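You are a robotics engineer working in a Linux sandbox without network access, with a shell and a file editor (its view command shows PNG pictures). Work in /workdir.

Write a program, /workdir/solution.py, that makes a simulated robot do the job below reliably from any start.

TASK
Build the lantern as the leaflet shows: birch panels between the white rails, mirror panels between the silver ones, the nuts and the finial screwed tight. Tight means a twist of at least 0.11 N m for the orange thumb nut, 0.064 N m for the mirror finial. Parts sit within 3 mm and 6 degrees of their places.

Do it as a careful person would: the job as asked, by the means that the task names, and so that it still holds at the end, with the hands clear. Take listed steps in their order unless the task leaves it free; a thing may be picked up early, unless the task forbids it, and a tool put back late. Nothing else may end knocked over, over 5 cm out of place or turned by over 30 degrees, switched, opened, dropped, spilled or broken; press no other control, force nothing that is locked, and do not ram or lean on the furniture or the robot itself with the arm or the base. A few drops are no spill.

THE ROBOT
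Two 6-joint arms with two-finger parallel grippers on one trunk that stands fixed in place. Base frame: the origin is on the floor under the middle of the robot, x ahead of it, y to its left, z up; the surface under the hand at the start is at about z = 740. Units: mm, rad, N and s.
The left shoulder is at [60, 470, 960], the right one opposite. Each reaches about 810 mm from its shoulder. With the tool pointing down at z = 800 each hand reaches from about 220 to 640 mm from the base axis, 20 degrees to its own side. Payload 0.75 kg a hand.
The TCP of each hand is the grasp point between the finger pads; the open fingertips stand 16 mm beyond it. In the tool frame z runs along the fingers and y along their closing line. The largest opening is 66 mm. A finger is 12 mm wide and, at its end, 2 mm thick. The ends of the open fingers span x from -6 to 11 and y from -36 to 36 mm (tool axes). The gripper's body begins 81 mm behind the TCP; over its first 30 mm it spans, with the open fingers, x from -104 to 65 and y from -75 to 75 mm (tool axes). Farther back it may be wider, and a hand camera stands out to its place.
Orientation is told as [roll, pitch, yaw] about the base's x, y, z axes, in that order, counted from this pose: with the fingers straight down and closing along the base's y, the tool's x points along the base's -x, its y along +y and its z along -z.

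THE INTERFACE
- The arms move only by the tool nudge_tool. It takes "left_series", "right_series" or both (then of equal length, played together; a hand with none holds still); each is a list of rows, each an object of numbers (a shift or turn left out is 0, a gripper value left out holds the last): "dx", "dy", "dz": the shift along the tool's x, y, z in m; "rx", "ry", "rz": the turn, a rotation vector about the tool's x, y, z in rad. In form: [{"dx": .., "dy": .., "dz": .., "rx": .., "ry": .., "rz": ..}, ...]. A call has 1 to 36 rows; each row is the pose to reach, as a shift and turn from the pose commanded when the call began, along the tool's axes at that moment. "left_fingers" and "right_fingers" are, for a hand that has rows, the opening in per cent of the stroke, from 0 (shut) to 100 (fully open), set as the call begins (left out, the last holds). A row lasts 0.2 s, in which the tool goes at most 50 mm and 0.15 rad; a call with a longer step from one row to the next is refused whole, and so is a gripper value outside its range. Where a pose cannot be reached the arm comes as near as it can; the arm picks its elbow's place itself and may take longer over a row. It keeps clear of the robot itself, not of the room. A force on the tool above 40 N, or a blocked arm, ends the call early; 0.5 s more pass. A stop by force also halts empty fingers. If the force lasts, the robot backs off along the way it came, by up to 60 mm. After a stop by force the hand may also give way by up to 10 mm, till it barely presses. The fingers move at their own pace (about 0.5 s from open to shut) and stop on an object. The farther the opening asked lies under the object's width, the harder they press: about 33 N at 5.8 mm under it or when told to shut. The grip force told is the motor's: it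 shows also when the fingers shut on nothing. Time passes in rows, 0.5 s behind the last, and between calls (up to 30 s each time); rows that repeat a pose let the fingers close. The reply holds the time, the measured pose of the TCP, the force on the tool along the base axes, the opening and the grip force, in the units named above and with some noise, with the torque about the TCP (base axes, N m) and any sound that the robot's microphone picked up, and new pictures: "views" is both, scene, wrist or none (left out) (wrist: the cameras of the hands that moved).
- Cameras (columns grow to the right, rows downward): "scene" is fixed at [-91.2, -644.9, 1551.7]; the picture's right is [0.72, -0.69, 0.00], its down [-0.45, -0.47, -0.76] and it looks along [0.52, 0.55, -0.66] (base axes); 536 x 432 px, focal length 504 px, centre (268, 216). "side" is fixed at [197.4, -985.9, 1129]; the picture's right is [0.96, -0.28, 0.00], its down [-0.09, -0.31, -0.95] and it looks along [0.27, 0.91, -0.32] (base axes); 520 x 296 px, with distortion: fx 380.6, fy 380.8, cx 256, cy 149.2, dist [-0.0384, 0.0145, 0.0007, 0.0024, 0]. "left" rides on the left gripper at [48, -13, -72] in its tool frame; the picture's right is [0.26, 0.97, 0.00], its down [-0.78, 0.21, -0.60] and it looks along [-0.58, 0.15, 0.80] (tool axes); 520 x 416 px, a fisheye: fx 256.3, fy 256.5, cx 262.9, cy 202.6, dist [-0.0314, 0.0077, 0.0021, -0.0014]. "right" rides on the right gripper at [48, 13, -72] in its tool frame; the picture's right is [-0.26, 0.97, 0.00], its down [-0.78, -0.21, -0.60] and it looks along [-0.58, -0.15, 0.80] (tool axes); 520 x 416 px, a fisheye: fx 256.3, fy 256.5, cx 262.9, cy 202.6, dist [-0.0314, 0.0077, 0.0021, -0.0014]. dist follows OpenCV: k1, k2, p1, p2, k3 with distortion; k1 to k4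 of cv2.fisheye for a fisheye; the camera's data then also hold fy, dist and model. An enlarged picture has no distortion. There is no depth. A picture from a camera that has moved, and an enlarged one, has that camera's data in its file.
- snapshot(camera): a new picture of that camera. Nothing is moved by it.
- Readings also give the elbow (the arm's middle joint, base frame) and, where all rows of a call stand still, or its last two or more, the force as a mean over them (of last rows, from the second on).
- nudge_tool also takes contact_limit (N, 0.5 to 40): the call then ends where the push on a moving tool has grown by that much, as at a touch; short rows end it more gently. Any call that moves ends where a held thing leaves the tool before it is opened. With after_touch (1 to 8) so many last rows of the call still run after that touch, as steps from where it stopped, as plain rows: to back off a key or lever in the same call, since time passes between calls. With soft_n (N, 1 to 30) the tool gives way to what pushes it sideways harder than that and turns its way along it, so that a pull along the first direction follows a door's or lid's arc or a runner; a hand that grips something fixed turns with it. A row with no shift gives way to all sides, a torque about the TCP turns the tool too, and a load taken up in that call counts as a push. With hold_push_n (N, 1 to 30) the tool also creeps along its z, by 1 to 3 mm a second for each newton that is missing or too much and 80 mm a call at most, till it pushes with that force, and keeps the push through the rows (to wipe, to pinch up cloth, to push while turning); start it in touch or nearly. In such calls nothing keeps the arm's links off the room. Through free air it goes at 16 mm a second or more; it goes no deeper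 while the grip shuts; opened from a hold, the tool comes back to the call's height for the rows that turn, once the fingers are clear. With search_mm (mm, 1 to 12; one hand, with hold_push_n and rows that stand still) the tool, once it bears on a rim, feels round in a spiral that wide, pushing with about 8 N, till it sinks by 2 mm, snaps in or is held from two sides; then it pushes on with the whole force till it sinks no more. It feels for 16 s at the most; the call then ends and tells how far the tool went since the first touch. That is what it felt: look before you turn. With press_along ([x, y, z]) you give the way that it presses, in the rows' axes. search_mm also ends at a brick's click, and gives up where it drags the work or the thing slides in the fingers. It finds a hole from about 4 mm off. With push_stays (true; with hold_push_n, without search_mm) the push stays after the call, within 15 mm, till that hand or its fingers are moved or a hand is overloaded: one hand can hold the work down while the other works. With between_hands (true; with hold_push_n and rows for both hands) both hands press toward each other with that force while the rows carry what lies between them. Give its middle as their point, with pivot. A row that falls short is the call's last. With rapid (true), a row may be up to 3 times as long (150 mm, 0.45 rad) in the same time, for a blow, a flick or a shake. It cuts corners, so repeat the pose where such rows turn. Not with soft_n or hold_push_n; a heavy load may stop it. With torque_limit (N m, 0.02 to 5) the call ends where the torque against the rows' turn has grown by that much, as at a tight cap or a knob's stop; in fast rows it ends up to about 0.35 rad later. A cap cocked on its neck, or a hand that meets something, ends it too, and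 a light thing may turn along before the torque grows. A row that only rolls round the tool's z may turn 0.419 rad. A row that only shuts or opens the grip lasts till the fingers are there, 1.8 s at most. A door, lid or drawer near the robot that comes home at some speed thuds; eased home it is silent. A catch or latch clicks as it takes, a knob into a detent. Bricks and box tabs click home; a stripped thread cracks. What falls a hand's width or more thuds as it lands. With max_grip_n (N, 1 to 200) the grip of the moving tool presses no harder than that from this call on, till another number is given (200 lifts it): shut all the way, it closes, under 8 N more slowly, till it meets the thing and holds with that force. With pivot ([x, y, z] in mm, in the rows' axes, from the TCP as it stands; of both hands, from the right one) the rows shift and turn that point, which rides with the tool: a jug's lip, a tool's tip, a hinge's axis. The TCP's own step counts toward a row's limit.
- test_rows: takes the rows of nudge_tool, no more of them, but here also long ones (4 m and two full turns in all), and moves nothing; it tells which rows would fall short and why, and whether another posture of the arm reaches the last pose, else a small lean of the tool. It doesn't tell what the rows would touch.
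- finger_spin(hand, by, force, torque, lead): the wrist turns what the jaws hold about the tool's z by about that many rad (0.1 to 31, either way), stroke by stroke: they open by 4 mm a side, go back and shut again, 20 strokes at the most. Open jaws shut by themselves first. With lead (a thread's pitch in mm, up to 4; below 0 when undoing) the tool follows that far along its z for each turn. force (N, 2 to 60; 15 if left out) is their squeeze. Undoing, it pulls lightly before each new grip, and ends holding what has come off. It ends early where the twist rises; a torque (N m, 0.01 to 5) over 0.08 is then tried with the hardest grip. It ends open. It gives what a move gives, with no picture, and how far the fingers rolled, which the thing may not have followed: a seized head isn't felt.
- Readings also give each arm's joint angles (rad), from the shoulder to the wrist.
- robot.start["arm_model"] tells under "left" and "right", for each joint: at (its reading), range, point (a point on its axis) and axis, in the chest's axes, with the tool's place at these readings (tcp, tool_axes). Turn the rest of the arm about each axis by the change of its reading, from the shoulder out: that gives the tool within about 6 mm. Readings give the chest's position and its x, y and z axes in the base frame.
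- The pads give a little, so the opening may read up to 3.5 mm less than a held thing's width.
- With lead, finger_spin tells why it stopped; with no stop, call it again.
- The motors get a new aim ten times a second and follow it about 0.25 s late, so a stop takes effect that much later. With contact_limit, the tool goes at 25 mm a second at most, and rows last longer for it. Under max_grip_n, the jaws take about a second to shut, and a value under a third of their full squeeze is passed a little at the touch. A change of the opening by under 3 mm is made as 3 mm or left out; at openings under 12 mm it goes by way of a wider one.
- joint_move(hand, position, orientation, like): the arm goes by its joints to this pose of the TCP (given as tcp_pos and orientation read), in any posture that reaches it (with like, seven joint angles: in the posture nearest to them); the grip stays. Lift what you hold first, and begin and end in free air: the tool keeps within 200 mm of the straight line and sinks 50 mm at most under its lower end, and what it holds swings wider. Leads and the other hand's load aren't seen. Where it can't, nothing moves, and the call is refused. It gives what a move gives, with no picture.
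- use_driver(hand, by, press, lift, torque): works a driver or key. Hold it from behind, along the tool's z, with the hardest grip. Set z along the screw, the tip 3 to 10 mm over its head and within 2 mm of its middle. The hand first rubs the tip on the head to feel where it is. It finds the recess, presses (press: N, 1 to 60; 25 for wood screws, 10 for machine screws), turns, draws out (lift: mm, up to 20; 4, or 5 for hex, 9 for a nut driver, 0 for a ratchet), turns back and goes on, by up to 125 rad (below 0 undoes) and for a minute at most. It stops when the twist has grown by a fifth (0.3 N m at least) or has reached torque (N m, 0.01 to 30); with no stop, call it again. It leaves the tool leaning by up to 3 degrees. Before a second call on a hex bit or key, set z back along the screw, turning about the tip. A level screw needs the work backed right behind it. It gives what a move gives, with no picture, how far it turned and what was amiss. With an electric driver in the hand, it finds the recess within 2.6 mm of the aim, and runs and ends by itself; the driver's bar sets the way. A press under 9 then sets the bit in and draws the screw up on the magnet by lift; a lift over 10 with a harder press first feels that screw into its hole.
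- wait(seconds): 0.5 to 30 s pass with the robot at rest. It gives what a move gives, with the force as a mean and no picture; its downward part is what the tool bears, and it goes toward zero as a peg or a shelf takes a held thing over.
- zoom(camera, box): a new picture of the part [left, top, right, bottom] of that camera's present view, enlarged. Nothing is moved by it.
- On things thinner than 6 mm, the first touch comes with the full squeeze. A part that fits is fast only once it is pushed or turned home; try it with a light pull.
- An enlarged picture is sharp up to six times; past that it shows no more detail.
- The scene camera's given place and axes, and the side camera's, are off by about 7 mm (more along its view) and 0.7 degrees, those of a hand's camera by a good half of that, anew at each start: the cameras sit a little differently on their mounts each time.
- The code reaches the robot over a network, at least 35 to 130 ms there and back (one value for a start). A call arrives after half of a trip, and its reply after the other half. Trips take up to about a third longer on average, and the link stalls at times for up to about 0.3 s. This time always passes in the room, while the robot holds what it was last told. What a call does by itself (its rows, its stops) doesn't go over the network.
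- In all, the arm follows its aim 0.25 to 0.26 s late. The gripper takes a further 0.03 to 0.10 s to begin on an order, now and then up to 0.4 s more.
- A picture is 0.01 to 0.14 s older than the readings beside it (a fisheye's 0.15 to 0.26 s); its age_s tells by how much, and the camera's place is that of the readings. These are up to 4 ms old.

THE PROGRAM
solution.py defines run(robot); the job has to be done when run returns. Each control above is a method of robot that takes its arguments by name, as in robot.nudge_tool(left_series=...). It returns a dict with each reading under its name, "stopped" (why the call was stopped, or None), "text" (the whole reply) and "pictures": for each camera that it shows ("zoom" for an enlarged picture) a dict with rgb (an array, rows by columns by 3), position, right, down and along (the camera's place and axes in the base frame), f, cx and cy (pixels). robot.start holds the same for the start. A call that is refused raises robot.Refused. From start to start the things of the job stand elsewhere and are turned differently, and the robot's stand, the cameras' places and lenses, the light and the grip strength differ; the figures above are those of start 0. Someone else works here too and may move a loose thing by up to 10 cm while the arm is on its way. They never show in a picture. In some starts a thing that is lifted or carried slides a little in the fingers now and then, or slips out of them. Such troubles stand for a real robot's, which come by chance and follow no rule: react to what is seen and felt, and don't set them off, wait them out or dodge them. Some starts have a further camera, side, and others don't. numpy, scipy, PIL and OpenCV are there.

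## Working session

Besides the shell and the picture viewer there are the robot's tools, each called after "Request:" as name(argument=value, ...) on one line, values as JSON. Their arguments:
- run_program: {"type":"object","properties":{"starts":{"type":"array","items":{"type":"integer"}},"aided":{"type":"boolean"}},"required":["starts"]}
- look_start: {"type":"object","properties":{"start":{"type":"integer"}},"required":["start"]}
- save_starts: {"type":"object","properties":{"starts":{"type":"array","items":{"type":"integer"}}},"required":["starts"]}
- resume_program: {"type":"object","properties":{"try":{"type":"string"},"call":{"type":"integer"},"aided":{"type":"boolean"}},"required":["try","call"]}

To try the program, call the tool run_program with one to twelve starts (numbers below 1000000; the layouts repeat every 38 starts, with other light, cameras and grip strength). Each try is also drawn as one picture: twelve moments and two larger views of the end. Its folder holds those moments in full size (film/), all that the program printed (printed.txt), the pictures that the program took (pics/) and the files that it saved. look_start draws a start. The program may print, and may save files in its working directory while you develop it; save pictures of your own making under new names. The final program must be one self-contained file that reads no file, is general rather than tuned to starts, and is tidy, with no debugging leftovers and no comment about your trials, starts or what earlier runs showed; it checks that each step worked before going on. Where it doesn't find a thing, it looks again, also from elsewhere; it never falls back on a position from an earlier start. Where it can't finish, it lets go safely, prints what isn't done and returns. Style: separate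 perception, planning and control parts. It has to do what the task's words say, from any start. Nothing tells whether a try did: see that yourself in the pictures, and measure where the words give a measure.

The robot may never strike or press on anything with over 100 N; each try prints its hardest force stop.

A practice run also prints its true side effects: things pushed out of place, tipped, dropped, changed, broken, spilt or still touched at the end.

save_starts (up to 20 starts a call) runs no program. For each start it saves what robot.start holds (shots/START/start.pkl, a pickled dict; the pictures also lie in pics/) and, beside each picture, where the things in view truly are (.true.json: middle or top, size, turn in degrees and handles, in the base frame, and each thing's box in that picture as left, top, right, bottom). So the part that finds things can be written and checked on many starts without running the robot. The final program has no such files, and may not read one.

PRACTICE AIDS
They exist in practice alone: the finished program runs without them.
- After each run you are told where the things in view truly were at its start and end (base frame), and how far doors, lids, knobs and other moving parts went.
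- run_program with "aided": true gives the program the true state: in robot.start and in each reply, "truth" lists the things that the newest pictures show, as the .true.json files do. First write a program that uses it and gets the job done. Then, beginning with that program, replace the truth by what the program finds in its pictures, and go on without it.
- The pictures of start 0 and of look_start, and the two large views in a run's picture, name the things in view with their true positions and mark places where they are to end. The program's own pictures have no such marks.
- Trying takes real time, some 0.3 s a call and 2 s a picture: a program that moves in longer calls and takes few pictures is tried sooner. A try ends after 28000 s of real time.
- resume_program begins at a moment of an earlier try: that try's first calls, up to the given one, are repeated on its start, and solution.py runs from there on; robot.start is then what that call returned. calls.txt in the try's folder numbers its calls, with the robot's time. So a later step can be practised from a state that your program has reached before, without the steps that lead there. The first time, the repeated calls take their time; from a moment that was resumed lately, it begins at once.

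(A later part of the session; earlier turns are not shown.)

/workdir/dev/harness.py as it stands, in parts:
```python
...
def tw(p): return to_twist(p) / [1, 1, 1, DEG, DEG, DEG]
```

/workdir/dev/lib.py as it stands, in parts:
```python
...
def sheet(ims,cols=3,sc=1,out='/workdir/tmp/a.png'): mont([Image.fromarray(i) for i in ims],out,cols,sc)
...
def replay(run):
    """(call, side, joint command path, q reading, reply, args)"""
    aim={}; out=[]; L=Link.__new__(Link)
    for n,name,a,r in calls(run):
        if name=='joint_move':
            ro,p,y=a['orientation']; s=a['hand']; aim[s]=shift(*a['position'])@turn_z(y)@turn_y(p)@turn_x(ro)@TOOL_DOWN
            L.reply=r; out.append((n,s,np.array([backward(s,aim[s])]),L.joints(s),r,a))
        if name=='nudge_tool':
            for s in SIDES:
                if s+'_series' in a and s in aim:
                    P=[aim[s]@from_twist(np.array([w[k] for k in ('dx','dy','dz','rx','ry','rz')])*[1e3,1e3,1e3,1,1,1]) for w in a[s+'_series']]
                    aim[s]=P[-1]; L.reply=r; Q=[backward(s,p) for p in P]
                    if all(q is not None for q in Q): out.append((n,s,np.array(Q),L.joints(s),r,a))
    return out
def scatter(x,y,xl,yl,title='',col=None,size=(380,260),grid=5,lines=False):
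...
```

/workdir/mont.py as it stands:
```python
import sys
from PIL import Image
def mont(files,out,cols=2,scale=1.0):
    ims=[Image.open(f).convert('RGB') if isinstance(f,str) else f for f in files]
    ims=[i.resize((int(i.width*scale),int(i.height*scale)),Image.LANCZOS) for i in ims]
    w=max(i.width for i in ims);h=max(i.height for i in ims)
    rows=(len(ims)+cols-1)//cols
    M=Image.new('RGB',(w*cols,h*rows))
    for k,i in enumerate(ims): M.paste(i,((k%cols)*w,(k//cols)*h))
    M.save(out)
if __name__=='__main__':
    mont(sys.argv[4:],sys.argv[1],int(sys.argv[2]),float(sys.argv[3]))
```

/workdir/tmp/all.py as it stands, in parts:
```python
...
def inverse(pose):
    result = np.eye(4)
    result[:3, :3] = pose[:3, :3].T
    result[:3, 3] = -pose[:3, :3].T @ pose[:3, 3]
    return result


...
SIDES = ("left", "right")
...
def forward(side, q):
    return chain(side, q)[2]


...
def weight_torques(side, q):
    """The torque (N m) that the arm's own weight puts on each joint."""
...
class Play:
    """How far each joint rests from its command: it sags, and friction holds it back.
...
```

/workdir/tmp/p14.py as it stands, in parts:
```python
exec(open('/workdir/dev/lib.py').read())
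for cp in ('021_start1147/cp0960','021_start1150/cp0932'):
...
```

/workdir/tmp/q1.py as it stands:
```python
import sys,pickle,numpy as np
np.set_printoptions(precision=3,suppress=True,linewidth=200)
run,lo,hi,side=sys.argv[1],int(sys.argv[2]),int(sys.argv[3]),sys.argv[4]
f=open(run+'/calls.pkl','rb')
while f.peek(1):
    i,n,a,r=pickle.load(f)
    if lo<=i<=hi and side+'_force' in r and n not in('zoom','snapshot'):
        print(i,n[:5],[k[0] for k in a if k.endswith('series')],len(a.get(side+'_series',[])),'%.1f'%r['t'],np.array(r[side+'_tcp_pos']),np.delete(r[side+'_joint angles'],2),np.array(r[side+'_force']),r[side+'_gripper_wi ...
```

```bash
cd /workdir && OMP_NUM_THREADS=1 python3 - <<'E'
exec(open('dev/lib.py').read())
np.set_printoptions(precision=3,suppress=True,linewidth=170)
R=replay('runs/023_start20')
for n,s,Q,q,r,a in R:
    if n in (995,997,999,1001,1029,1031) and s=='right':
        print(n,len(Q),Q[-1],(q-Q[-1])*1e3, r['right_wrist_torque'], {k:v for k,v in a.items() if 'series' not in k})
        if n in (997,999): print(Q)
E
sed -n 1,111p src/b_robot.py
```

```text
995 14 [ 1.068  0.822  0.773 -0.448  1.193  1.013] [ -3.849  -6.015  36.513   6.686 -21.973  -0.266] [0.27, -0.06, 0.09] {'max_grip_n': 8.0, 'rapid': True, 'right_fingers': 0.0}
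997 14 [ 1.068  0.822  0.774 -0.448  1.192  1.013] [ -2.755   0.794  21.994   3.209 -10.468  -1.361] [0.14, 0.02, 0.04] {'max_grip_n': 8.0, 'rapid': True, 'right_fingers': 0.0}
[[ 0.802  0.834  0.747  0.436  1.217 -1.001]
 [ 0.802  0.834  0.747  0.436  1.217 -1.001]
 [ 0.802  0.834  0.747  0.436  1.217 -1.001]
 [ 0.802  0.834  0.747  0.436  1.217 -1.001]
 [ 0.811  0.774  0.811  0.413  1.159 -0.942]
 [ 0.837  0.705  0.941  0.346  1.022 -0.748]
 [ 0.868  0.659  1.025  0.249  0.919 -0.514]
 [ 0.904  0.633  1.073  0.121  0.854 -0.244]
 [ 0.941  0.625  1.087 -0.027  0.834  0.047]
 [ 0.978  0.669  1.056 -0.172  0.87   0.336]
 [ 1.013  0.699  1.002 -0.295  0.942  0.6  ]
 [ 1.043  0.749  0.911 -0.386  1.051  0.826]
 [ 1.062  0.802  0.811 -0.435  1.155  0.969]
 [ 1.068  0.822  0.774 -0.448  1.192  1.013]]
999 14 [ 1.068  0.823  0.774 -0.449  1.192  1.014] [ 10.234  -3.498  26.702   8.618 -12.084  -4.406] [0.15, 0.01, 0.08] {'max_grip_n': 8.0, 'rapid': True, 'right_fingers': 0.0}
[[ 0.802  0.834  0.748  0.436  1.217 -1.001]
 [ 0.802  0.834  0.748  0.436  1.217 -1.001]
 [ 0.802  0.834  0.748  0.436  1.217 -1.001]
 [ 0.802  0.834  0.748  0.436  1.217 -1.001]
 [ 0.811  0.774  0.811  0.413  1.159 -0.942]
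 [ 0.837  0.705  0.941  0.346  1.022 -0.748]
 [ 0.868  0.659  1.026  0.249  0.918 -0.514]
 [ 0.904  0.633  1.074  0.121  0.853 -0.244]
 [ 0.941  0.625  1.088 -0.027  0.833  0.047]
 [ 0.978  0.669  1.056 -0.172  0.869  0.336]
 [ 1.013  0.699  1.002 -0.295  0.941  0.6  ]
 [ 1.043  0.749  0.911 -0.387  1.05   0.826]
 [ 1.062  0.802  0.812 -0.435  1.155  0.97 ]
 [ 1.068  0.823  0.774 -0.449  1.192  1.014]]
1001 14 [ 1.068  0.823  0.775 -0.449  1.191  1.014] [ 7.576  1.43  17.29  10.424 -6.219 -4.731] [0.2, -0.03, 0.08] {'max_grip_n': 8.0, 'rapid': True, 'right_fingers': 0.0}
1029 14 [ 1.068  0.823  0.783 -0.45   1.183  1.018] [10.232  7.126  8.351 11.722  1.763 -8.507] [0.17, 0.01, 0.13] {'max_grip_n': 8.0, 'rapid': True, 'right_fingers': 0.0}
1031 14 [ 1.068  0.824  0.783 -0.45   1.183  1.018] [-0.181  1.851 22.741  5.119 -7.943 -3.76 ] [0.18, -0.1, 0.11] {'max_grip_n': 8.0, 'rapid': True, 'right_fingers': 0.0}


# ======================================================================
# Models: the robot
# ======================================================================

SIDES = ("left", "right")
SIGN = {"left": -1., "right": 1.}
SHOULDER = {side: np.array([60., -470 * SIGN[side], 960]) for side in SIDES}
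ELBOW_OFFSET, LINK, HAND = 59.55, 300., 199.8
JOINT_LOW = np.array([-2.9, -1.7, 0.4, -2.9, 0.25, -2.9])
JOINT_HIGH = np.array([2.9, 1.23, 2.8, 2.9, 2.1, 2.9])
LEVERS = np.array([650., 650, 500, 230, 230, 110])
TOOL_DOWN = np.diag([-1., 1., -1., 1.])
STROKE, FULL_GRIP = 66., 200.
FINGERTIP = 18.5
PAD = np.array([3., 0., 14.])


def lean(azimuth, tilt, roll=0.):
    """The tool's orientation with the fingers tilted from straight down toward an azimuth."""
    return turn_z(azimuth) @ turn_y(-tilt) @ TOOL_DOWN @ turn_z(roll)


def chain(side, q):
    """The joints' axes, a point on each, and the pose of the tool."""
    sign = SIGN[side]
    steps = (turn_z(sign * q[0]), turn_y(q[1]), shift(ELBOW_OFFSET, 0, LINK) @ turn_y(q[2]),
             shift(z=LINK) @ turn_z(sign * q[3]), turn_y(q[4]), turn_z(sign * q[5]))
    pose, axes, points = shift(*SHOULDER[side]), [], []
    for step, column in zip(steps, (2, 1, 1, 2, 1, 2)):
        pose = pose @ step
        axes.append(pose[:3, column] * (sign if column == 2 else 1))
        points.append(pose[:3, 3])
    return np.array(axes), np.array(points), pose @ shift(z=HAND)


def forward(side, q):
    return chain(side, q)[2]


def jacobian(side, q):
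    """The tool's twist, in its own axes, for a turn of each joint."""
    axes, points, tool = chain(side, q)
    return np.r_[(np.cross(axes, tool[:3, 3] - points) @ tool[:3, :3]).T, (axes @ tool[:3, :3]).T]


def backward(side, tool):
    """The joint angles for a pose of the tool, elbow up; None out of reach."""
    wrist = tool[:3, 3] - HAND * tool[:3, 2] - SHOULDER[side]
    upper, kink = np.hypot(ELBOW_OFFSET, LINK), np.arctan2(ELBOW_OFFSET, LINK)
    cosine = (wrist @ wrist - upper ** 2 - LINK ** 2) / (2 * upper * LINK)
    if abs(cosine) > 1:
        return None
    bend, waist = np.arccos(cosine), heading(wrist)
    shoulder = (np.arctan2(np.hypot(*wrist[:2]), wrist[2]) - kink
                - np.arctan2(LINK * np.sin(bend), upper + LINK * cosine))
    rest = (turn_z(waist) @ turn_y(shoulder + bend + kink)).T @ tool
    sign = SIGN[side]
    return np.array([sign * waist, shoulder, bend + kink, sign * heading(rest[:2, 2]),
                     np.arccos(np.clip(rest[2, 2], -1, 1)), sign * np.arctan2(rest[2, 1], -rest[2, 0])])


def weight_torques(side, q):
    """The torque (N m) that the arm's own weight puts on each joint."""
    axes, points, tool = chain(side, q)
    elbow, wrist = points[2], points[3]
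    masses = np.array([0, 0.8, 0.35, 0.4, 0.15, 0.55])
    centres = np.array([points[0], (points[0] + elbow) / 2, elbow + (wrist - elbow) / 3,
                        elbow + (wrist - elbow) * 5 / 6, apply(tool, [0, 0, -147]), apply(tool, [-10, 0, -95])])
    beyond = np.cumsum(masses[::-1])[::-1, None]
    moments = np.cumsum((masses[:, None] * centres)[::-1], axis=0)[::-1] - beyond * points
    return 9.81e-3 * (moments[:, 0] * axes[:, 1] - moments[:, 1] * axes[:, 0])


def camera_mount(side):
    """Where a hand's camera is meant to sit in the tool's axes."""
    sign = SIGN[side]
    mount = shift(48.5, 13 * sign, -72)
    mount[:3, :3] = [[-.2549 * sign, -.776, -.5771], [.967, -.2038 * sign, -.153 * sign], [0, -.597, .8022]]
    u, _, v = np.linalg.svd(mount[:3, :3])
    mount[:3, :3] = u @ v
    return mount


FINGER_HULLS = [np.vstack([box((-2, 8), (0, 2), (FINGERTIP,)), box((-23.5, 20.5), (5.5, 28), (-43,))]),
                np.vstack([box((-24, 20), (2, 28), (-81, -41)), box((30,), (2, 28), (-64, -52))])]
PALM_HULLS = {side: [box((-35, 30), (-75, 75), (-110, -81)),
                     box((30, 66), (13 * SIGN[side] - 13, 13 * SIGN[side] + 13), (-102, -76)),
                     box((-112, -30), (-25, 25), (-147, -98)),
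                     box((-35, 35), (-45, 45), (-235, -110))] for side in SIDES}
FINGER = Solids.of(FINGER_HULLS)
PALM = {side: Solids.of(PALM_HULLS[side]) for side in SIDES}
FINGER_SKIN = np.vstack([surface(hull, 10.) for hull in FINGER_HULLS])
PALM_SKIN = {side: np.vstack([surface(hull, 14.) for hull in PALM_HULLS[side]]) for side in SIDES}
# The front of the robot's body, with the room that the robot keeps round it.
BODY_SKIN = surface(box((100, 178), (-420, 420), (770, 836)), 16.)


def fingers(opening):
    one = FINGER.at(shift(y=opening / 2))
    return Solids.join([one, one.at(np.diag([1., -1, 1, 1]))])


def hand_solids(side, opening):
    return Solids.join([fingers(opening), PALM[side]])


def hand_skin(side, opening):
    one = FINGER_SKIN + [0, opening / 2, 0]
    return np.vstack([one, one * [1, -1, 1], PALM_SKIN[side]])
```

```bash
cd /workdir && OMP_NUM_THREADS=1 python3 - <<'E'
exec(open('dev/lib.py').read())
np.set_printoptions(precision=1,suppress=True,linewidth=170)
R=replay('runs/023_start208')
q0=None
for n,s,Q,q,r,a in R:
    if (632<=n<=667 or 675<=n<=682 or 562<=n<=581) and s=='right':
        if n in (632,562): q0=q.copy(); print('q0',np.round(q0,3).tolist(), np.round(Play.SAG*weight_torques(s,q)*1e3,1))
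        print(n,len(Q),'cmd',(Q[-1]-q0)*1e3,'read',(q-q0)*1e3,'lag',(q-Q[-1])*1e3, r['right_force'])
E
```

```text
q0 [0.715, 0.792, 0.901, -0.134, 0.939, 0.19] [ 0.  25.1  8.2  0.4  2.1 -0. ]
562 2 cmd [ -5.3 -24.   13.8   8.3 -11.9  -2. ] read [0. 0. 0. 0. 0. 0.] lag [  5.3  24.  -13.8  -8.3  11.9   2. ] [-1.9, -1.3, 1.1]
565 4 cmd [  0.5 -29.1  91.2 -27.7 -72.1  32.3] read [  5.2  -3.5  67.7 -34.1 -52.4  37. ] lag [  4.7  25.7 -23.5  -6.4  19.7   4.8] [1.2, 1.4, 2.6]
566 1 cmd [ -2.4 -56.3 101.4 -34.6 -54.5  37.1] read [  5.   -3.3  67.9 -40.9 -36.9  40.7] lag [  7.4  53.  -33.5  -6.3  17.6   3.7] [4.8, 3.8, -2.6]
567 1 cmd [  5.  -28.2  50.7 -41.5 -38.9  40.7] read [ 10.7   4.3  29.1 -47.7 -19.2  44.1] lag [  5.7  32.5 -21.6  -6.2  19.8   3.4] [-8.9, -8.9, -2.1]
568 1 cmd [  1.3 -44.9  71.2 -48.2 -21.2  44.1] read [ 11.3   3.9  51.8 -48.9 -14.1  46. ] lag [ 10.   48.8 -19.4  -0.7   7.1   1.8] [7.9, 7.1, -1.2]
569 1 cmd [ -2.5 -21.1  31.4 -49.5 -16.1  46. ] read [  7.3   7.1  22.5 -52.7  -3.6  46.2] lag [ 9.9 28.2 -8.8 -3.2 12.6  0.2] [-8.8, -7.3, -1.4]
570 1 cmd [ 10.3 -17.9  44.6 -53.3  -5.5  46.2] read [ 15.8  11.   24.1 -60.7   2.   52.8] lag [  5.4  28.9 -20.5  -7.4   7.5   6.6] [-0.1, -0.4, 1.4]
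571 1 cmd [  5.8 -14.   52.6 -61.3   0.   52.9] read [ 16.3  13.2  31.  -61.1   7.1  57.9] lag [ 10.5  27.2 -21.5   0.2   7.1   5.1] [2.2, 2.8, 3.6]
572 1 cmd [  1.  -36.4  22.9 -61.8   5.2  58. ] read [  8.1  14.6   3.5 -62.8  21.4  54.3] lag [  7.1  51.  -19.4  -1.   16.2  -3.7] [-3.6, -3.6, -3.5]
573 1 cmd [ 14.  -10.5  34.  -63.4  19.4  54.3] read [ 17.9  13.5  29.7 -67.5  17.5  70. ] lag [ 3.9 24.  -4.3 -4.1 -1.9 15.8] [0.8, 0.4, 1.8]
574 1 cmd [  9.8 -11.6   7.5 -68.2  15.6  70.1] read [ 17.9  14.8   0.6 -68.3  28.3  72. ] lag [ 8.1 26.4 -6.9 -0.1 12.7  1.9] [-6.7, -6.3, -1.6]
575 1 cmd [  6.3 -10.3  19.1 -69.   26.4  72. ] read [ 13.1  14.9  10.7 -71.5  30.4  74.2] lag [ 6.8 25.1 -8.4 -2.5  4.   2.2] [-1.4, -0.1, -0.6]
576 1 cmd [ 16.8 -10.2   2.6 -72.2  28.5  74.2] read [ 21.1  14.9   7.2 -75.4  37.9  78.9] lag [ 4.3 25.   4.6 -3.2  9.4  4.6] [-7.4, -5.4, -0.7]
577 1 cmd [ 12.5 -10.2  -0.8 -76.1  36.   78.9] read [ 19.3  15.9  -1.9 -77.   40.3  78.9] lag [ 6.8 26.1 -1.1 -0.9  4.3  0. ] [-9.0, -6.4, -2.2]
578 1 cmd [ 10.5  -9.2 -10.  -77.7  38.4  78.9] read [ 18.5  15.6  -9.1 -76.6  46.9  76.9] lag [ 8.  24.9  0.9  1.1  8.4 -2. ] [-6.6, -6.3, -1.8]
579 6 cmd [ 18.5  38.1 -17.1 -77.3  45.   76.9] read [ 22.3  51.  -28.1 -79.   50.9  91.2] lag [  3.9  12.9 -10.9  -1.7   5.8  14.2] [-4.4, -5.1, 5.9]
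580 2 cmd [ 22.3  49.  -36.1 -79.7  49.   91.2] read [ 22.6  64.4 -51.2 -79.   59.2  88.7] lag [  0.3  15.4 -15.    0.8  10.2  -2.5] [-9.3, -10.1, 3.3]
581 6 cmd [ -2.5 -63.2  91.2 -19.7 -72.1  22.3] read [  4.1 -13.3  85.7 -29.6 -62.5  30. ] lag [ 6.5 49.9 -5.5 -9.9  9.6  7.7] [12.3, 10.8, -1.9]
q0 [0.591, 0.862, 0.846, 0.383, 0.838, -0.661] [ 0.  25.8  8.3 -1.2  2.2 -0. ]
632 2 cmd [ -7.7 -17.9  -8.   10.8   5.2 -14.4] read [0. 0. 0. 0. 0. 0.] lag [  7.7  17.9   8.  -10.8  -5.2  14.4] [-9.7, -6.2, -0.5]
635 4 cmd [ -8.7  -3.2  36.5  38.2 -48.  -62.3] read [ -0.2  13.9  29.5  27.7 -49.6 -53.1] lag [  8.5  17.1  -7.  -10.5  -1.6   9.2] [0.8, 0.4, 3.6]
636 1 cmd [-16.3 -38.3  46.6  28.9 -51.8 -53.1] read [ -5.7  13.7  33.6  15.4 -47.6 -37.1] lag [ 10.6  52.  -12.9 -13.4   4.1  16. ] [9.7, 7.6, -2.4]
637 1 cmd [ -5.7 -46.3  25.4  16.6 -49.8 -37.1] read [ -0.9   9.   19.8   4.9 -47.6 -26.6] lag [  4.8  55.3  -5.6 -11.7   2.2  10.5] [8.3, 5.4, -2.2]
638 1 cmd [ -8.3 -16.8  40.7   6.1 -49.8 -26.6] read [ -0.7   7.4  25.   -8.6 -49.7 -14.2] lag [  7.6  24.3 -15.7 -14.6   0.1  12.4] [3.7, 1.1, 1.5]
639 1 cmd [ -0.7 -18.3  51.3  -7.5 -51.9 -14.2] read [  2.3   9.1  26.7 -17.4 -40.6  -2.1] lag [  2.9  27.4 -24.6  -9.9  11.3  12.1] [-3.1, -3.3, 1.8]
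640 1 cmd [ -2.4 -16.7  18.5 -16.3 -42.8  -2.1] read [  2.8  12.2  -1.2 -33.5 -28.5  18.7] lag [  5.1  28.9 -19.7 -17.3  14.4  20.8] [-10.8, -8.5, 0.3]
641 1 cmd [  2.8 -13.7  32.8 -32.5 -30.7  18.7] read [  9.5  11.8  21.1 -43.8 -26.7  33.7] lag [  6.7  25.4 -11.7 -11.3   4.   15. ] [-8.0, -5.1, 0.3]
642 1 cmd [ -1.8 -14.1  -3.9 -42.7 -29.   33.7] read [ 10.   12.2  -1.3 -49.4 -26.8  39.9] lag [11.8 26.2  2.6 -6.7  2.2  6.2] [-8.1, -6.0, -1.3]
643 1 cmd [ -5.6 -13.7   7.6 -48.4 -29.   39.9] read [  9.6  11.7  -1.6 -63.6 -32.8  56.8] lag [ 15.3  25.4  -9.2 -15.2  -3.8  16.9] [3.6, 2.1, 1.1]
644 1 cmd [  9.6 -14.2  23.4 -62.7 -35.1  56.8] read [ 18.4  12.   10.6 -77.2 -33.5  70.5] lag [  8.8  26.1 -12.8 -14.6   1.5  13.7] [3.1, 2.3, 1.8]
645 1 cmd [  3.7 -13.9   2.4 -76.3 -35.8  70.5] read [ 14.6  12.9   0.  -89.2 -28.8  85.3] lag [ 10.9  26.8  -2.3 -13.    7.   14.7] [-9.6, -6.5, -0.6]
646 1 cmd [ 14.6 -13.   10.4 -88.3 -31.1  85.3] read [ 20.2  11.9   5.4 -99.4 -30.8  93.5] lag [  5.6  24.9  -5.  -11.1   0.3   8.2] [4.7, 3.3, 0.8]
647 1 cmd [ 11.5 -14.   -2.9 -98.6 -33.1  93.6] read [  20.7   12.5   -8.2 -110.2  -23.7  103.7] lag [  9.2  26.4  -5.3 -11.6   9.5  10.2] [-10.6, -6.8, -1.7]
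648 1 cmd [   9.8  -13.4    6.7 -109.3  -26.   103.7] read [  20.5   12.6   -0.1 -115.7  -25.5  110.7] lag [10.7 26.  -6.8 -6.4  0.5  6.9] [4.0, 3.4, 0.2]
649 5 cmd [  20.5   29.1   -8.3 -114.8  -27.7  110.7] read [  25.5   35.2   -8.6 -124.1  -34.2  121.8] lag [ 5.   6.1 -0.3 -9.3 -6.4 11.1] [-0.5, -0.4, 6.9]
650 12 cmd [ 225.5  137.4 -193.2 -994.2  185.1 1632.5] read [ 223.7  149.2 -198.2 -998.2  184.3 1628.1] lag [-1.8 11.8 -5.  -4.  -0.8 -4.4] [-8.2, -10.4, 3.3]
651 2 cmd [  223.7    97.9  -206.3 -1000.3   182.8  1628.1] read [ 227.7  153.7 -214.3 -995.9  189.8 1627.8] lag [ 4.  55.8 -8.   4.4  7.1 -0.3] [4.1, 3.8, -3.0]
652 1 cmd [ 227.7   94.3 -222.4 -997.9  188.3 1627.8] read [ 230.2  155.4 -256.7 -993.6  212.2 1617.1] lag [  2.5  61.1 -34.3   4.3  23.9 -10.7] [-2.0, -3.6, -2.5]
653 15 cmd [-11.2  -3.2  24.5  38.2 -40.  -62.3] read [ -1.3  16.   26.8  22.7 -40.9 -48.8] lag [  9.9  19.2   2.3 -15.5  -0.9  13.5] [-11.5, -8.2, 0.4]
656 2 cmd [ -14.9  -54.6   83.2   78.5  -98.2 -111.1] read [ -5.3   1.   65.3  54.  -86.3 -88.1] lag [  9.7  55.6 -17.8 -24.5  12.   22.9] [14.0, 8.7, -1.3]
657 1 cmd [-20.  -61.9  90.1  55.2 -88.4 -88.1] read [-12.7  -9.7  80.7  50.5 -89.7 -84. ] lag [ 7.3 52.1 -9.4 -4.7 -1.3  4.1] [14.1, 8.4, -2.4]
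658 1 cmd [ -7.8 -35.4  60.8  51.7 -91.9 -84. ] read [ -2.5  -9.7  62.   39.8 -88.5 -66.7] lag [  5.3  25.7   1.2 -11.9   3.4  17.2] [-7.7, -5.6, -0.9]
659 1 cmd [-12.8 -35.3  71.3  41.  -90.7 -66.7] read [ -2.8  -9.9  61.8  29.5 -89.9 -55.1] lag [ 10.   25.4  -9.5 -11.5   0.7  11.6] [-1.2, -0.1, 0.3]
660 1 cmd [-15.4 -35.6  82.2  30.6 -92.1 -55. ] read [ -7.2 -10.5  82.5  28.  -93.5 -54.9] lag [ 8.1 25.   0.3 -2.6 -1.3  0.1] [5.9, 4.3, 1.3]
661 1 cmd [ -3.2 -36.2  61.4  29.2 -95.7 -54.9] read [  2.6 -10.2  66.7  17.3 -96.3 -44.5] lag [  5.8  26.    5.3 -11.9  -0.6  10.5] [-7.4, -5.5, -1.3]
662 1 cmd [ -8.2 -35.8  74.7  18.4 -98.5 -44.4] read [  0.7  -9.5  65.5  11.7 -96.2 -41. ] lag [ 9.  26.3 -9.2 -6.7  2.3  3.5] [-2.1, -1.0, 0.8]
663 1 cmd [-10.3 -35.1  85.4  12.8 -98.4 -41. ] read [ -1.  -10.   76.8   6.5 -96.8 -33.9] lag [ 9.2 25.1 -8.6 -6.2  1.6  7. ] [3.3, 2.1, 1.4]
664 4 cmd [ -1.    3.3  68.6   7.6 -99.  -33.9] read [   1.5    7.8   67.2   -3.7 -100.5  -18.5] lag [  2.6   4.4  -1.4 -11.3  -1.5  15.5] [-8.1, -6.4, 6.4]
665 12 cmd [  230.7   118.3  -140.6 -1040.8   148.2  1669.7] read [  226.9   138.4  -163.8 -1043.8   158.8  1664.4] lag [ -3.9  20.1 -23.1  -3.1  10.6  -5.2] [-6.8, -9.7, 5.2]
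666 2 cmd [  226.9    87.2  -171.9 -1046.    157.4  1664.4] read [  230.1   142.1  -202.1 -1036.2   175.5  1657.7] lag [  3.2  54.9 -30.2   9.8  18.1  -6.7] [-2.8, -3.5, -1.3]
667 16 cmd [ -14.9  -19.6   71.2   78.5  -90.2 -111.1] read [ -5.5   0.6  68.8  62.8 -84.8 -95. ] lag [  9.5  20.2  -2.3 -15.7   5.4  16. ] [-10.6, -5.8, 0.8]
675 1 cmd [  4.3   5.6 -29.6 -58.   19.   28.6] read [  5.4  31.8 -38.4 -67.2  23.4  32.5] lag [ 1.1 26.2 -8.7 -9.2  4.4  3.9] [-4.8, -2.1, -0.4]
676 1 cmd [  5.4   5.8 -22.  -66.2  21.2  32.5] read [  5.8  30.8 -32.5 -68.3  21.9  33. ] lag [  0.4  25.  -10.5  -2.2   0.7   0.5] [3.2, 1.3, 1.1]
677 4 cmd [  5.8  45.1 -40.7 -67.3  19.8  33. ] read [  7.3  51.  -41.4 -68.4  23.1  43.3] lag [ 1.5  5.9 -0.7 -1.1  3.3 10.3] [-15.7, -10.6, 8.6]
678 11 cmd [ 216.   165.1 -262.9 -938.4  235.6 1573.4] read [ 215.5  183.1 -280.6 -934.6  245.8 1558. ] lag [ -0.5  18.1 -17.7   3.7  10.2 -15.3] [-6.4, -6.7, 4.1]
679 2 cmd [ 215.5  131.5 -288.7 -936.6  244.2 1558.1] read [ 223.   192.5 -313.9 -923.1  275.8 1535.1] lag [  7.5  61.  -25.1  13.4  31.6 -22.9] [-10.5, -10.2, -8.1]
680 1 cmd [ 223.   127.8 -322.  -925.1  274.3 1535.1] read [ 231.8  194.7 -342.  -916.6  302.2 1513.8] lag [  8.8  66.8 -20.    8.5  28.  -21.4] [-6.1, -5.3, -8.7]
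681 15 cmd [ -7.4  25.8 -46.5  -9.7  29.2 -19.8] read [  9.5  48.8 -55.7 -22.5  36.9  -4.2] lag [ 16.9  23.   -9.2 -12.8   7.7  15.6] [-11.8, -6.1, -0.7]
```

```bash
cd /workdir && python3 tmp/q1.py runs/023_start208 526 535 right; python3 tmp/q1.py runs/023_start20 590 603 left; grep " travel " runs/023_start20/log.txt | awk '$1>520' | head -30 | tr '\n' '|'; echo; grep -h TEXT runs/023_start208/log.txt | head -2;  grep -h TEXT runs/023_start20/log.txt | head -1
OMP_NUM_THREADS=1 python3 - <<'E'
exec(open('dev/lib.py').read())
np.set_printoptions(precision=1,suppress=True,linewidth=170)
for run,lo,hi,side in (('runs/023_start208',440,560,'right'),('runs/023_start20',500,630,'left')):
  R=replay(run); k=0
  for n,s,Q,q,r,a in R:
    if lo<=n<=hi and s==side and len(Q)>3:
        print(n,len(Q),'lag-sag',(q-Q[-1]-Play.SAG*weight_torques(s,q))*1e3, tw(inverse(forward(s,Q[-1]+Play.SAG*weight_torques(s,q)))@forward(s,q)))
E
```

```text
526 nudge ['l'] 0 736.4 [566.2 -66.2 914.6] [ 0.709  0.766  0.97  -0.147  0.88   0.208] [ 2.9  1.8 -1.3] 65.6
527 nudge ['r'] 11 739.2 [ 356.3 -327.2 1010.9] [ 0.45  -0.145  1.902  0.     1.293  0.012] [6.4 2.7 0. ] 65.6
528 nudge ['l'] 0 740.5 [ 355.9 -327.4 1010.6] [ 0.449 -0.145  1.904  0.     1.292  0.01 ] [0.3 0.4 1.4] 65.6
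529 nudge ['r'] 1 741.3 [ 354.5 -323.8 1010.6] [ 0.461 -0.145  1.904  0.     1.292  0.023] [ 0.1 -0.3  0.6] 65.6
530 nudge ['r'] 1 742.0 [ 354.5 -323.8 1010.5] [ 0.461 -0.145  1.904  0.     1.292  0.023] [ 0.2 -0.3  0.8] 65.6
531 nudge ['l'] 0 742.9 [ 354.5 -323.8 1010.5] [ 0.461 -0.145  1.904 -0.002  1.292  0.023] [ 0.6 -0.1  0.5] 65.6
532 nudge ['l'] 0 744.3 [ 354.5 -323.7 1010.5] [ 0.463 -0.145  1.904 -0.002  1.29   0.023] [ 0.2 -0.1  1. ] 65.6
533 nudge ['l'] 0 747.5 [ 354.6 -323.7 1010.5] [ 0.463 -0.145  1.904 -0.002  1.29   0.023] [0.2 0.2 2. ] 65.6
534 joint [] 0 748.3 [ 354.6 -323.7 1010.5] [ 0.463 -0.145  1.904 -0.002  1.29   0.023] [-0.6  0.6  1.1] 65.6
535 nudge ['r'] 13 751.7 [363.7 -55.5 861.9] [ 1.127  0.431  1.981 -1.695  0.506  2.11 ] [1.5 0.6 2.4] 65.6
590 nudge ['r'] 0 890.8 [517.1 123.6 956.8] [ 0.38   0.735  1.028  0.885  1.382 -1.691] [-0.5 -0.6  0.6] 65.5
591 nudge ['r'] 0 891.7 [517.2 123.6 956.8] [ 0.38   0.735  1.028  0.885  1.382 -1.691] [ 0.1  0.1 -0.8] 65.5
592 nudge ['r'] 0 893.2 [517.1 123.6 956.8] [ 0.38   0.735  1.028  0.885  1.382 -1.691] [-0.5  0.1 -0.2] 65.5
593 nudge ['r'] 0 894.0 [517.1 123.6 956.8] [ 0.38   0.735  1.028  0.885  1.382 -1.691] [-0.3  0.8  0.6] 65.5
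594 nudge ['r'] 0 894.9 [517.1 123.6 956.8] [ 0.38   0.735  1.028  0.885  1.382 -1.691] [-0.8  0.4 -0.8] 65.5
595 nudge ['r'] 0 895.8 [517.1 123.6 956.8] [ 0.38   0.735  1.028  0.885  1.382 -1.691] [-0.6 -0.2 -0.1] 65.5
596 nudge ['r'] 0 897.3 [517.1 123.6 956.8] [ 0.38   0.735  1.028  0.885  1.382 -1.691] [ 0.3  0.3 -0.5] 65.5
597 nudge ['r'] 0 899.1 [517.1 123.6 956.8] [ 0.38   0.735  1.028  0.885  1.382 -1.691] [ 0.   0.3 -0.6] 65.5
600 nudge ['r'] 0 903.7 [517.1 123.5 956.8] [ 0.38   0.735  1.028  0.885  1.382 -1.691] [-0.1 -0.6  0. ] 65.5
601 joint [] 0 904.5 [517.1 123.5 956.8] [ 0.38   0.735  1.028  0.885  1.382 -1.691] [ 0.2  0.  -0.3] 65.5
602 nudge ['l'] 15 908.1 [ 314.9 -182.9  827.8] [ 1.185  1.051  0.752  0.077  0.7   -0.201] [-0.4  0.   2.4] 65.5
 521  697.9 travel right 3 7.95 True| 523  699.8 travel right 3 4.71 True| 525  715.1 travel right 10 8.75 True| 533  728.4 travel right 10 9.58 True| 534  730.1 travel left 3 12.48 True| 600  903.7 travel right 3 55.59 False| 602  908.1 travel left 10 13.20 True| 613  921.7 travel left 10 3.44 True| 614  924.8 travel right 3 16.12 True| 727 1207.9 travel left 1 9.84 True| 786 1340.5 travel left 1 6.83 True| 845 1475.6 travel left 1 6.56 True| 856 1487.9 travel right 10 3.85 True| 864 1498.8 travel left 3 7.46 True| 865 1502.8 travel right 10 5.27 True| 866 1506.8 travel left 3 5.87 True| 940 1658.3 travel right 8 66.54 False| 949 1671.7 travel right 10 4.85 True| 965 1688.7 travel right 10 2.46 True| 973 1700.5 travel left 3 8.95 True| 974 1704.2 travel right 10 6.29 True| 975 1707.7 travel left 3 5.89 True|1044 1921.5 travel left 3 7.69 True|1045 1924.3 travel right 3 10.46 True|
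 528  740.5 TEXT nudge_tool stopped in row 4 (left hand): the force on the tool passed its limit at 40 N (the readings are from after the stop); the commanded pose is now the measured one stopped in row 4 (left hand): the force on the tool passed its limit at 40 N (the readings are from after the stop); the commanded pose is now the measured one
 973 1211.7 TEXT nudge_tool stopped in row 1 (right hand): the held thing left the tool; the commanded pose is now the measured one stopped in row 1 (right hand): the held thing left the tool; the commanded pose is now the measured one
 592  893.2 TEXT nudge_tool stopped in row 5 (right hand): the torque grew by the amount asked; the commanded pose is now the measured one stopped in row 5 (right hand): the torque grew by the amount asked; the commanded pose is now the measured one
458 34 lag-sag [ 2.1 -9.4 -4.3 -5.3  2.6 15.6] [-6.6  1.9 -2.7 -0.3 -0.8  0.9]
477 19 lag-sag [  1.6 -18.   -1.3  -4.4   0.4  -1.6] [-6.  -0.7 -9.4  0.8 -0.5 -0.7]
481 7 lag-sag [  2.7 -16.7  -7.8  -9.    4.9   6.4] [-7.4 -1.5 -9.8  0.9 -0.4 -0.6]
488 5 lag-sag [ 2.  15.5  1.3  0.5 -3.6 -1.6] [ 4.4  1.7  8.7 -0.6  0.5  0.2]
489 14 lag-sag [ 2.1 23.  -3.4 -1.2  4.6  1.2] [ 5.7  1.2 11.7 -1.   0.9  0.3]
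490 11 lag-sag [-2.  20.3 -9.8  5.2  5.6 -5.9] [ 4.3  0.1  9.  -0.1  1.  -0.2]
492 10 lag-sag [ -0.9 -16.1  -1.3   3.1   0.5   0.4] [-6.6 -0.2 -8.7 -0.2 -0.9  0.3]
495 4 lag-sag [  5.8  21.1 -11.7  -3.8   7.3   6.5] [ 5.2  3.5  8.1  0.1  0.9 -0.1]
509 5 lag-sag [  0.7 -25.5   7.8  -0.1 -12.1  -0.1] [ -8.7   0.6 -12.   -0.3  -1.7   0. ]
514 6 lag-sag [ 0.7 14.1 12.3 -1.3 -0.9  4.7] [10.   0.3 10.1  0.2  1.4  0. ]
527 11 lag-sag [14.7  1.9 -1.1 -4.5 -6.4 17.2] [-1.6  4.   0.3  0.2 -0.3  0.1]
535 13 lag-sag [  6.6  -3.8 -13.4   7.4   2.5   3.7] [-6.4  4.9 -2.  -0.4 -0.7  0.8]
550 27 lag-sag [  0.4  -8.3 -14.9   3.1   4.6  -1.5] [-1.9  3.6 -7.8 -0.7  0.6  0.5]
553 6 lag-sag [  4.2 -12.4 -10.7   1.4   7.6   3.9] [-1.5  2.9 -9.7 -0.7  0.4  0.7]
556 4 lag-sag [  2.7  -3.8 -16.8   2.   11.5   3.1] [-0.8  2.6 -6.8 -0.4  0.2  0.6]
558 8 lag-sag [  8.4  25.7 -13.9  -0.4   4.3   6.8] [ 8.2 -1.2  6.   0.5 -0.4 -0.3]
560 21 lag-sag [  5.   -1.8 -24.   -8.9  11.6   1.9] [-7.4  1.8 -7.   0.2 -0.9 -0.3]
534 5 lag-sag [  2.3 -23.8  18.5  -7.5 -10.9   2. ] [-4.7 -1.7 -4.1 -0.7  0.5  0.3]
602 15 lag-sag [  2.8 -15.6 -14.7 -13.1   4.1  18.2] [-13.4   1.1 -10.4  -0.6  -1.4  -0.2]
605 7 lag-sag [  4.  -13.9  -7.6 -18.1  12.8  22.4] [-8.4 -0.  -7.7 -0.5 -0.4 -0.2]
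610 4 lag-sag [  0.4 -10.2 -11.8  -2.2   7.8   2.2] [-9.1  0.8 -7.1 -0.2 -0.8  0. ]
612 8 lag-sag [  0.3  25.2 -20.   -4.8   6.9   1.2] [ 6.2 -0.1  8.3 -0.   0.7  0.1]
613 12 lag-sag [ 4.8 11.2 -3.9 -5.5  0.5  7.5] [ 1.5 -1.6  4.8  0.4  0.5 -0.1]
618 4 lag-sag [  2.8 -15.3  -3.4 -10.6  -1.   14.5] [-5.8  1.2 -6.4 -0.7 -0.4  0.2]
624 4 lag-sag [  0.7 -22.7   0.4  -3.1  -3.9   3.5] [-7.3  1.8 -9.2 -1.  -0.9  0.4]
625 10 lag-sag [ -4.2 -26.5   9.8   9.7  -6.1   7.5] [ -5.5   1.3 -10.7  -1.4  -0.1  -0.2]
629 5 lag-sag [ -4.  -20.7  13.7   5.6 -11.1   0.3] [-2.7  0.6 -7.  -1.1  0.2  0. ]
630 11 lag-sag [-1.2 14.2 -8.   2.1  8.6  0. ] [ 3.   0.1  4.6  0.1  0.8 -0.2]
```

```bash
cd /workdir && python3 tmp/q1.py runs/023_start208 517 535 left; OMP_NUM_THREADS=1 python3 - <<'E'
exec(open('dev/lib.py').read())
ims=[]
for run in ['023_start208','023_start20','023_start233','023_start25','021_start169','023_start24']:
  R=replay('runs/'+run)
  for side in SIDES:
    X=[];Y=[];C=[]
    for n,s,Q,q,r,a in R:
        if s==side and r[s+'_gripper_width']>-1:
            d=(q-Q[-1]-Play.SAG*weight_torques(s,q))*1e3
            X+= [n,n]; Y+=[d[0],d[5]+d[3]*np.cos(q[4])]; C+=[(255,0,0),(0,120,255)]
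            if 'position' in a: X+=[n]*5; Y+=[20,22,24,26,28]; C+=[(0,160,0)]*5
    ims.append(scatter(X,Y,(0,1000),(-30,30),run+side,C,size=(760,200),grid=(100,10)))
sheet(ims,2)
E
```

```text
518 nudge ['l'] 25 728.1 [655.6 182.9 881.2] [ 0.272  1.084  0.536  0.663  1.237 -1.372] [ 3.2 -0.7  2.8] 66.0
520 nudge ['l'] 1 729.1 [654.5 182.4 877.5] [ 0.272  1.089  0.541  0.67   1.236 -1.379] [-15.9   4.4   0.4] 23.2
521 nudge ['l'] 5 730.8 [652.5 180.8 853.6] [ 0.279  1.066  0.665  0.689  1.131 -1.429] [ 2.9 -0.5  1.7] 23.2
522 nudge ['l'] 1 731.5 [656.2 179.6 850.6] [ 0.279  1.087  0.634  0.686  1.131 -1.428] [-15.    5.2   1.2] 23.2
523 nudge ['l'] 1 732.3 [656.9 179.1 857.2] [ 0.279  1.084  0.623  0.686  1.14  -1.426] [16.9 -4.4 -3.5] 23.2
524 nudge ['l'] 4 733.6 [655.2 180.1 843.7] [ 0.279  1.103  0.623  0.682  1.136 -1.429] [-10.6   3.4   1.1] 23.2
525 nudge ['l'] 1 734.6 [653.7 179.8 842.8] [ 0.281  1.105  0.623  0.682  1.143 -1.426] [-13.    3.9   3.8] 4.7
526 nudge ['l'] 6 736.4 [646.5 180.7 843.7] [ 0.284  1.107  0.602  0.653  1.199 -1.403] [ 14.   -5.7 -19.8] 4.2
527 nudge ['r'] 0 739.2 [646.8 180.8 847.3] [ 0.284  1.105  0.593  0.651  1.204 -1.395] [ 19.1  -5.6 -16.2] 4.1
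528 nudge ['l'] 12 740.5 [646.6 176.1 879.7] [ 0.29   1.107  0.483  0.635  1.297 -1.279] [ 7.2 -1.8  1. ] 3.9
529 nudge ['r'] 0 741.3 [649.4 182.  879.1] [ 0.279  1.107  0.485  0.635  1.295 -1.279] [ 3.8 -0.4  1.3] 3.9
530 nudge ['r'] 0 742.0 [649.3 182.  878.9] [ 0.279  1.107  0.485  0.635  1.295 -1.279] [ 3.5 -1.2  0.8] 3.9
531 nudge ['l'] 1 742.9 [649.1 185.1 868.8] [ 0.274  1.105  0.524  0.644  1.272 -1.297] [13.8 -3.8 -1.3] 3.9
532 nudge ['l'] 4 744.3 [649.9 185.1 884.1] [ 0.274  1.11   0.461  0.635  1.319 -1.262] [-8.2  2.4 -0.8] 3.9
533 nudge ['l'] 12 747.5 [470.9 -18.1 966.1] [ 0.716  0.747  0.894  0.593  1.08  -0.997] [ 1.8 -0.6  2.5] 3.9
534 joint [] 0 748.3 [471.5 -18.2 975. ] [ 0.716  0.749  0.862  0.583  1.107 -0.983] [-7.7  6.1 -2.6] 3.9
535 nudge ['r'] 0 751.7 [471.7 -18.3 975.2] [ 0.717  0.749  0.86   0.578  1.107 -0.981] [-5.   4.1 -2.1] 3.9
```

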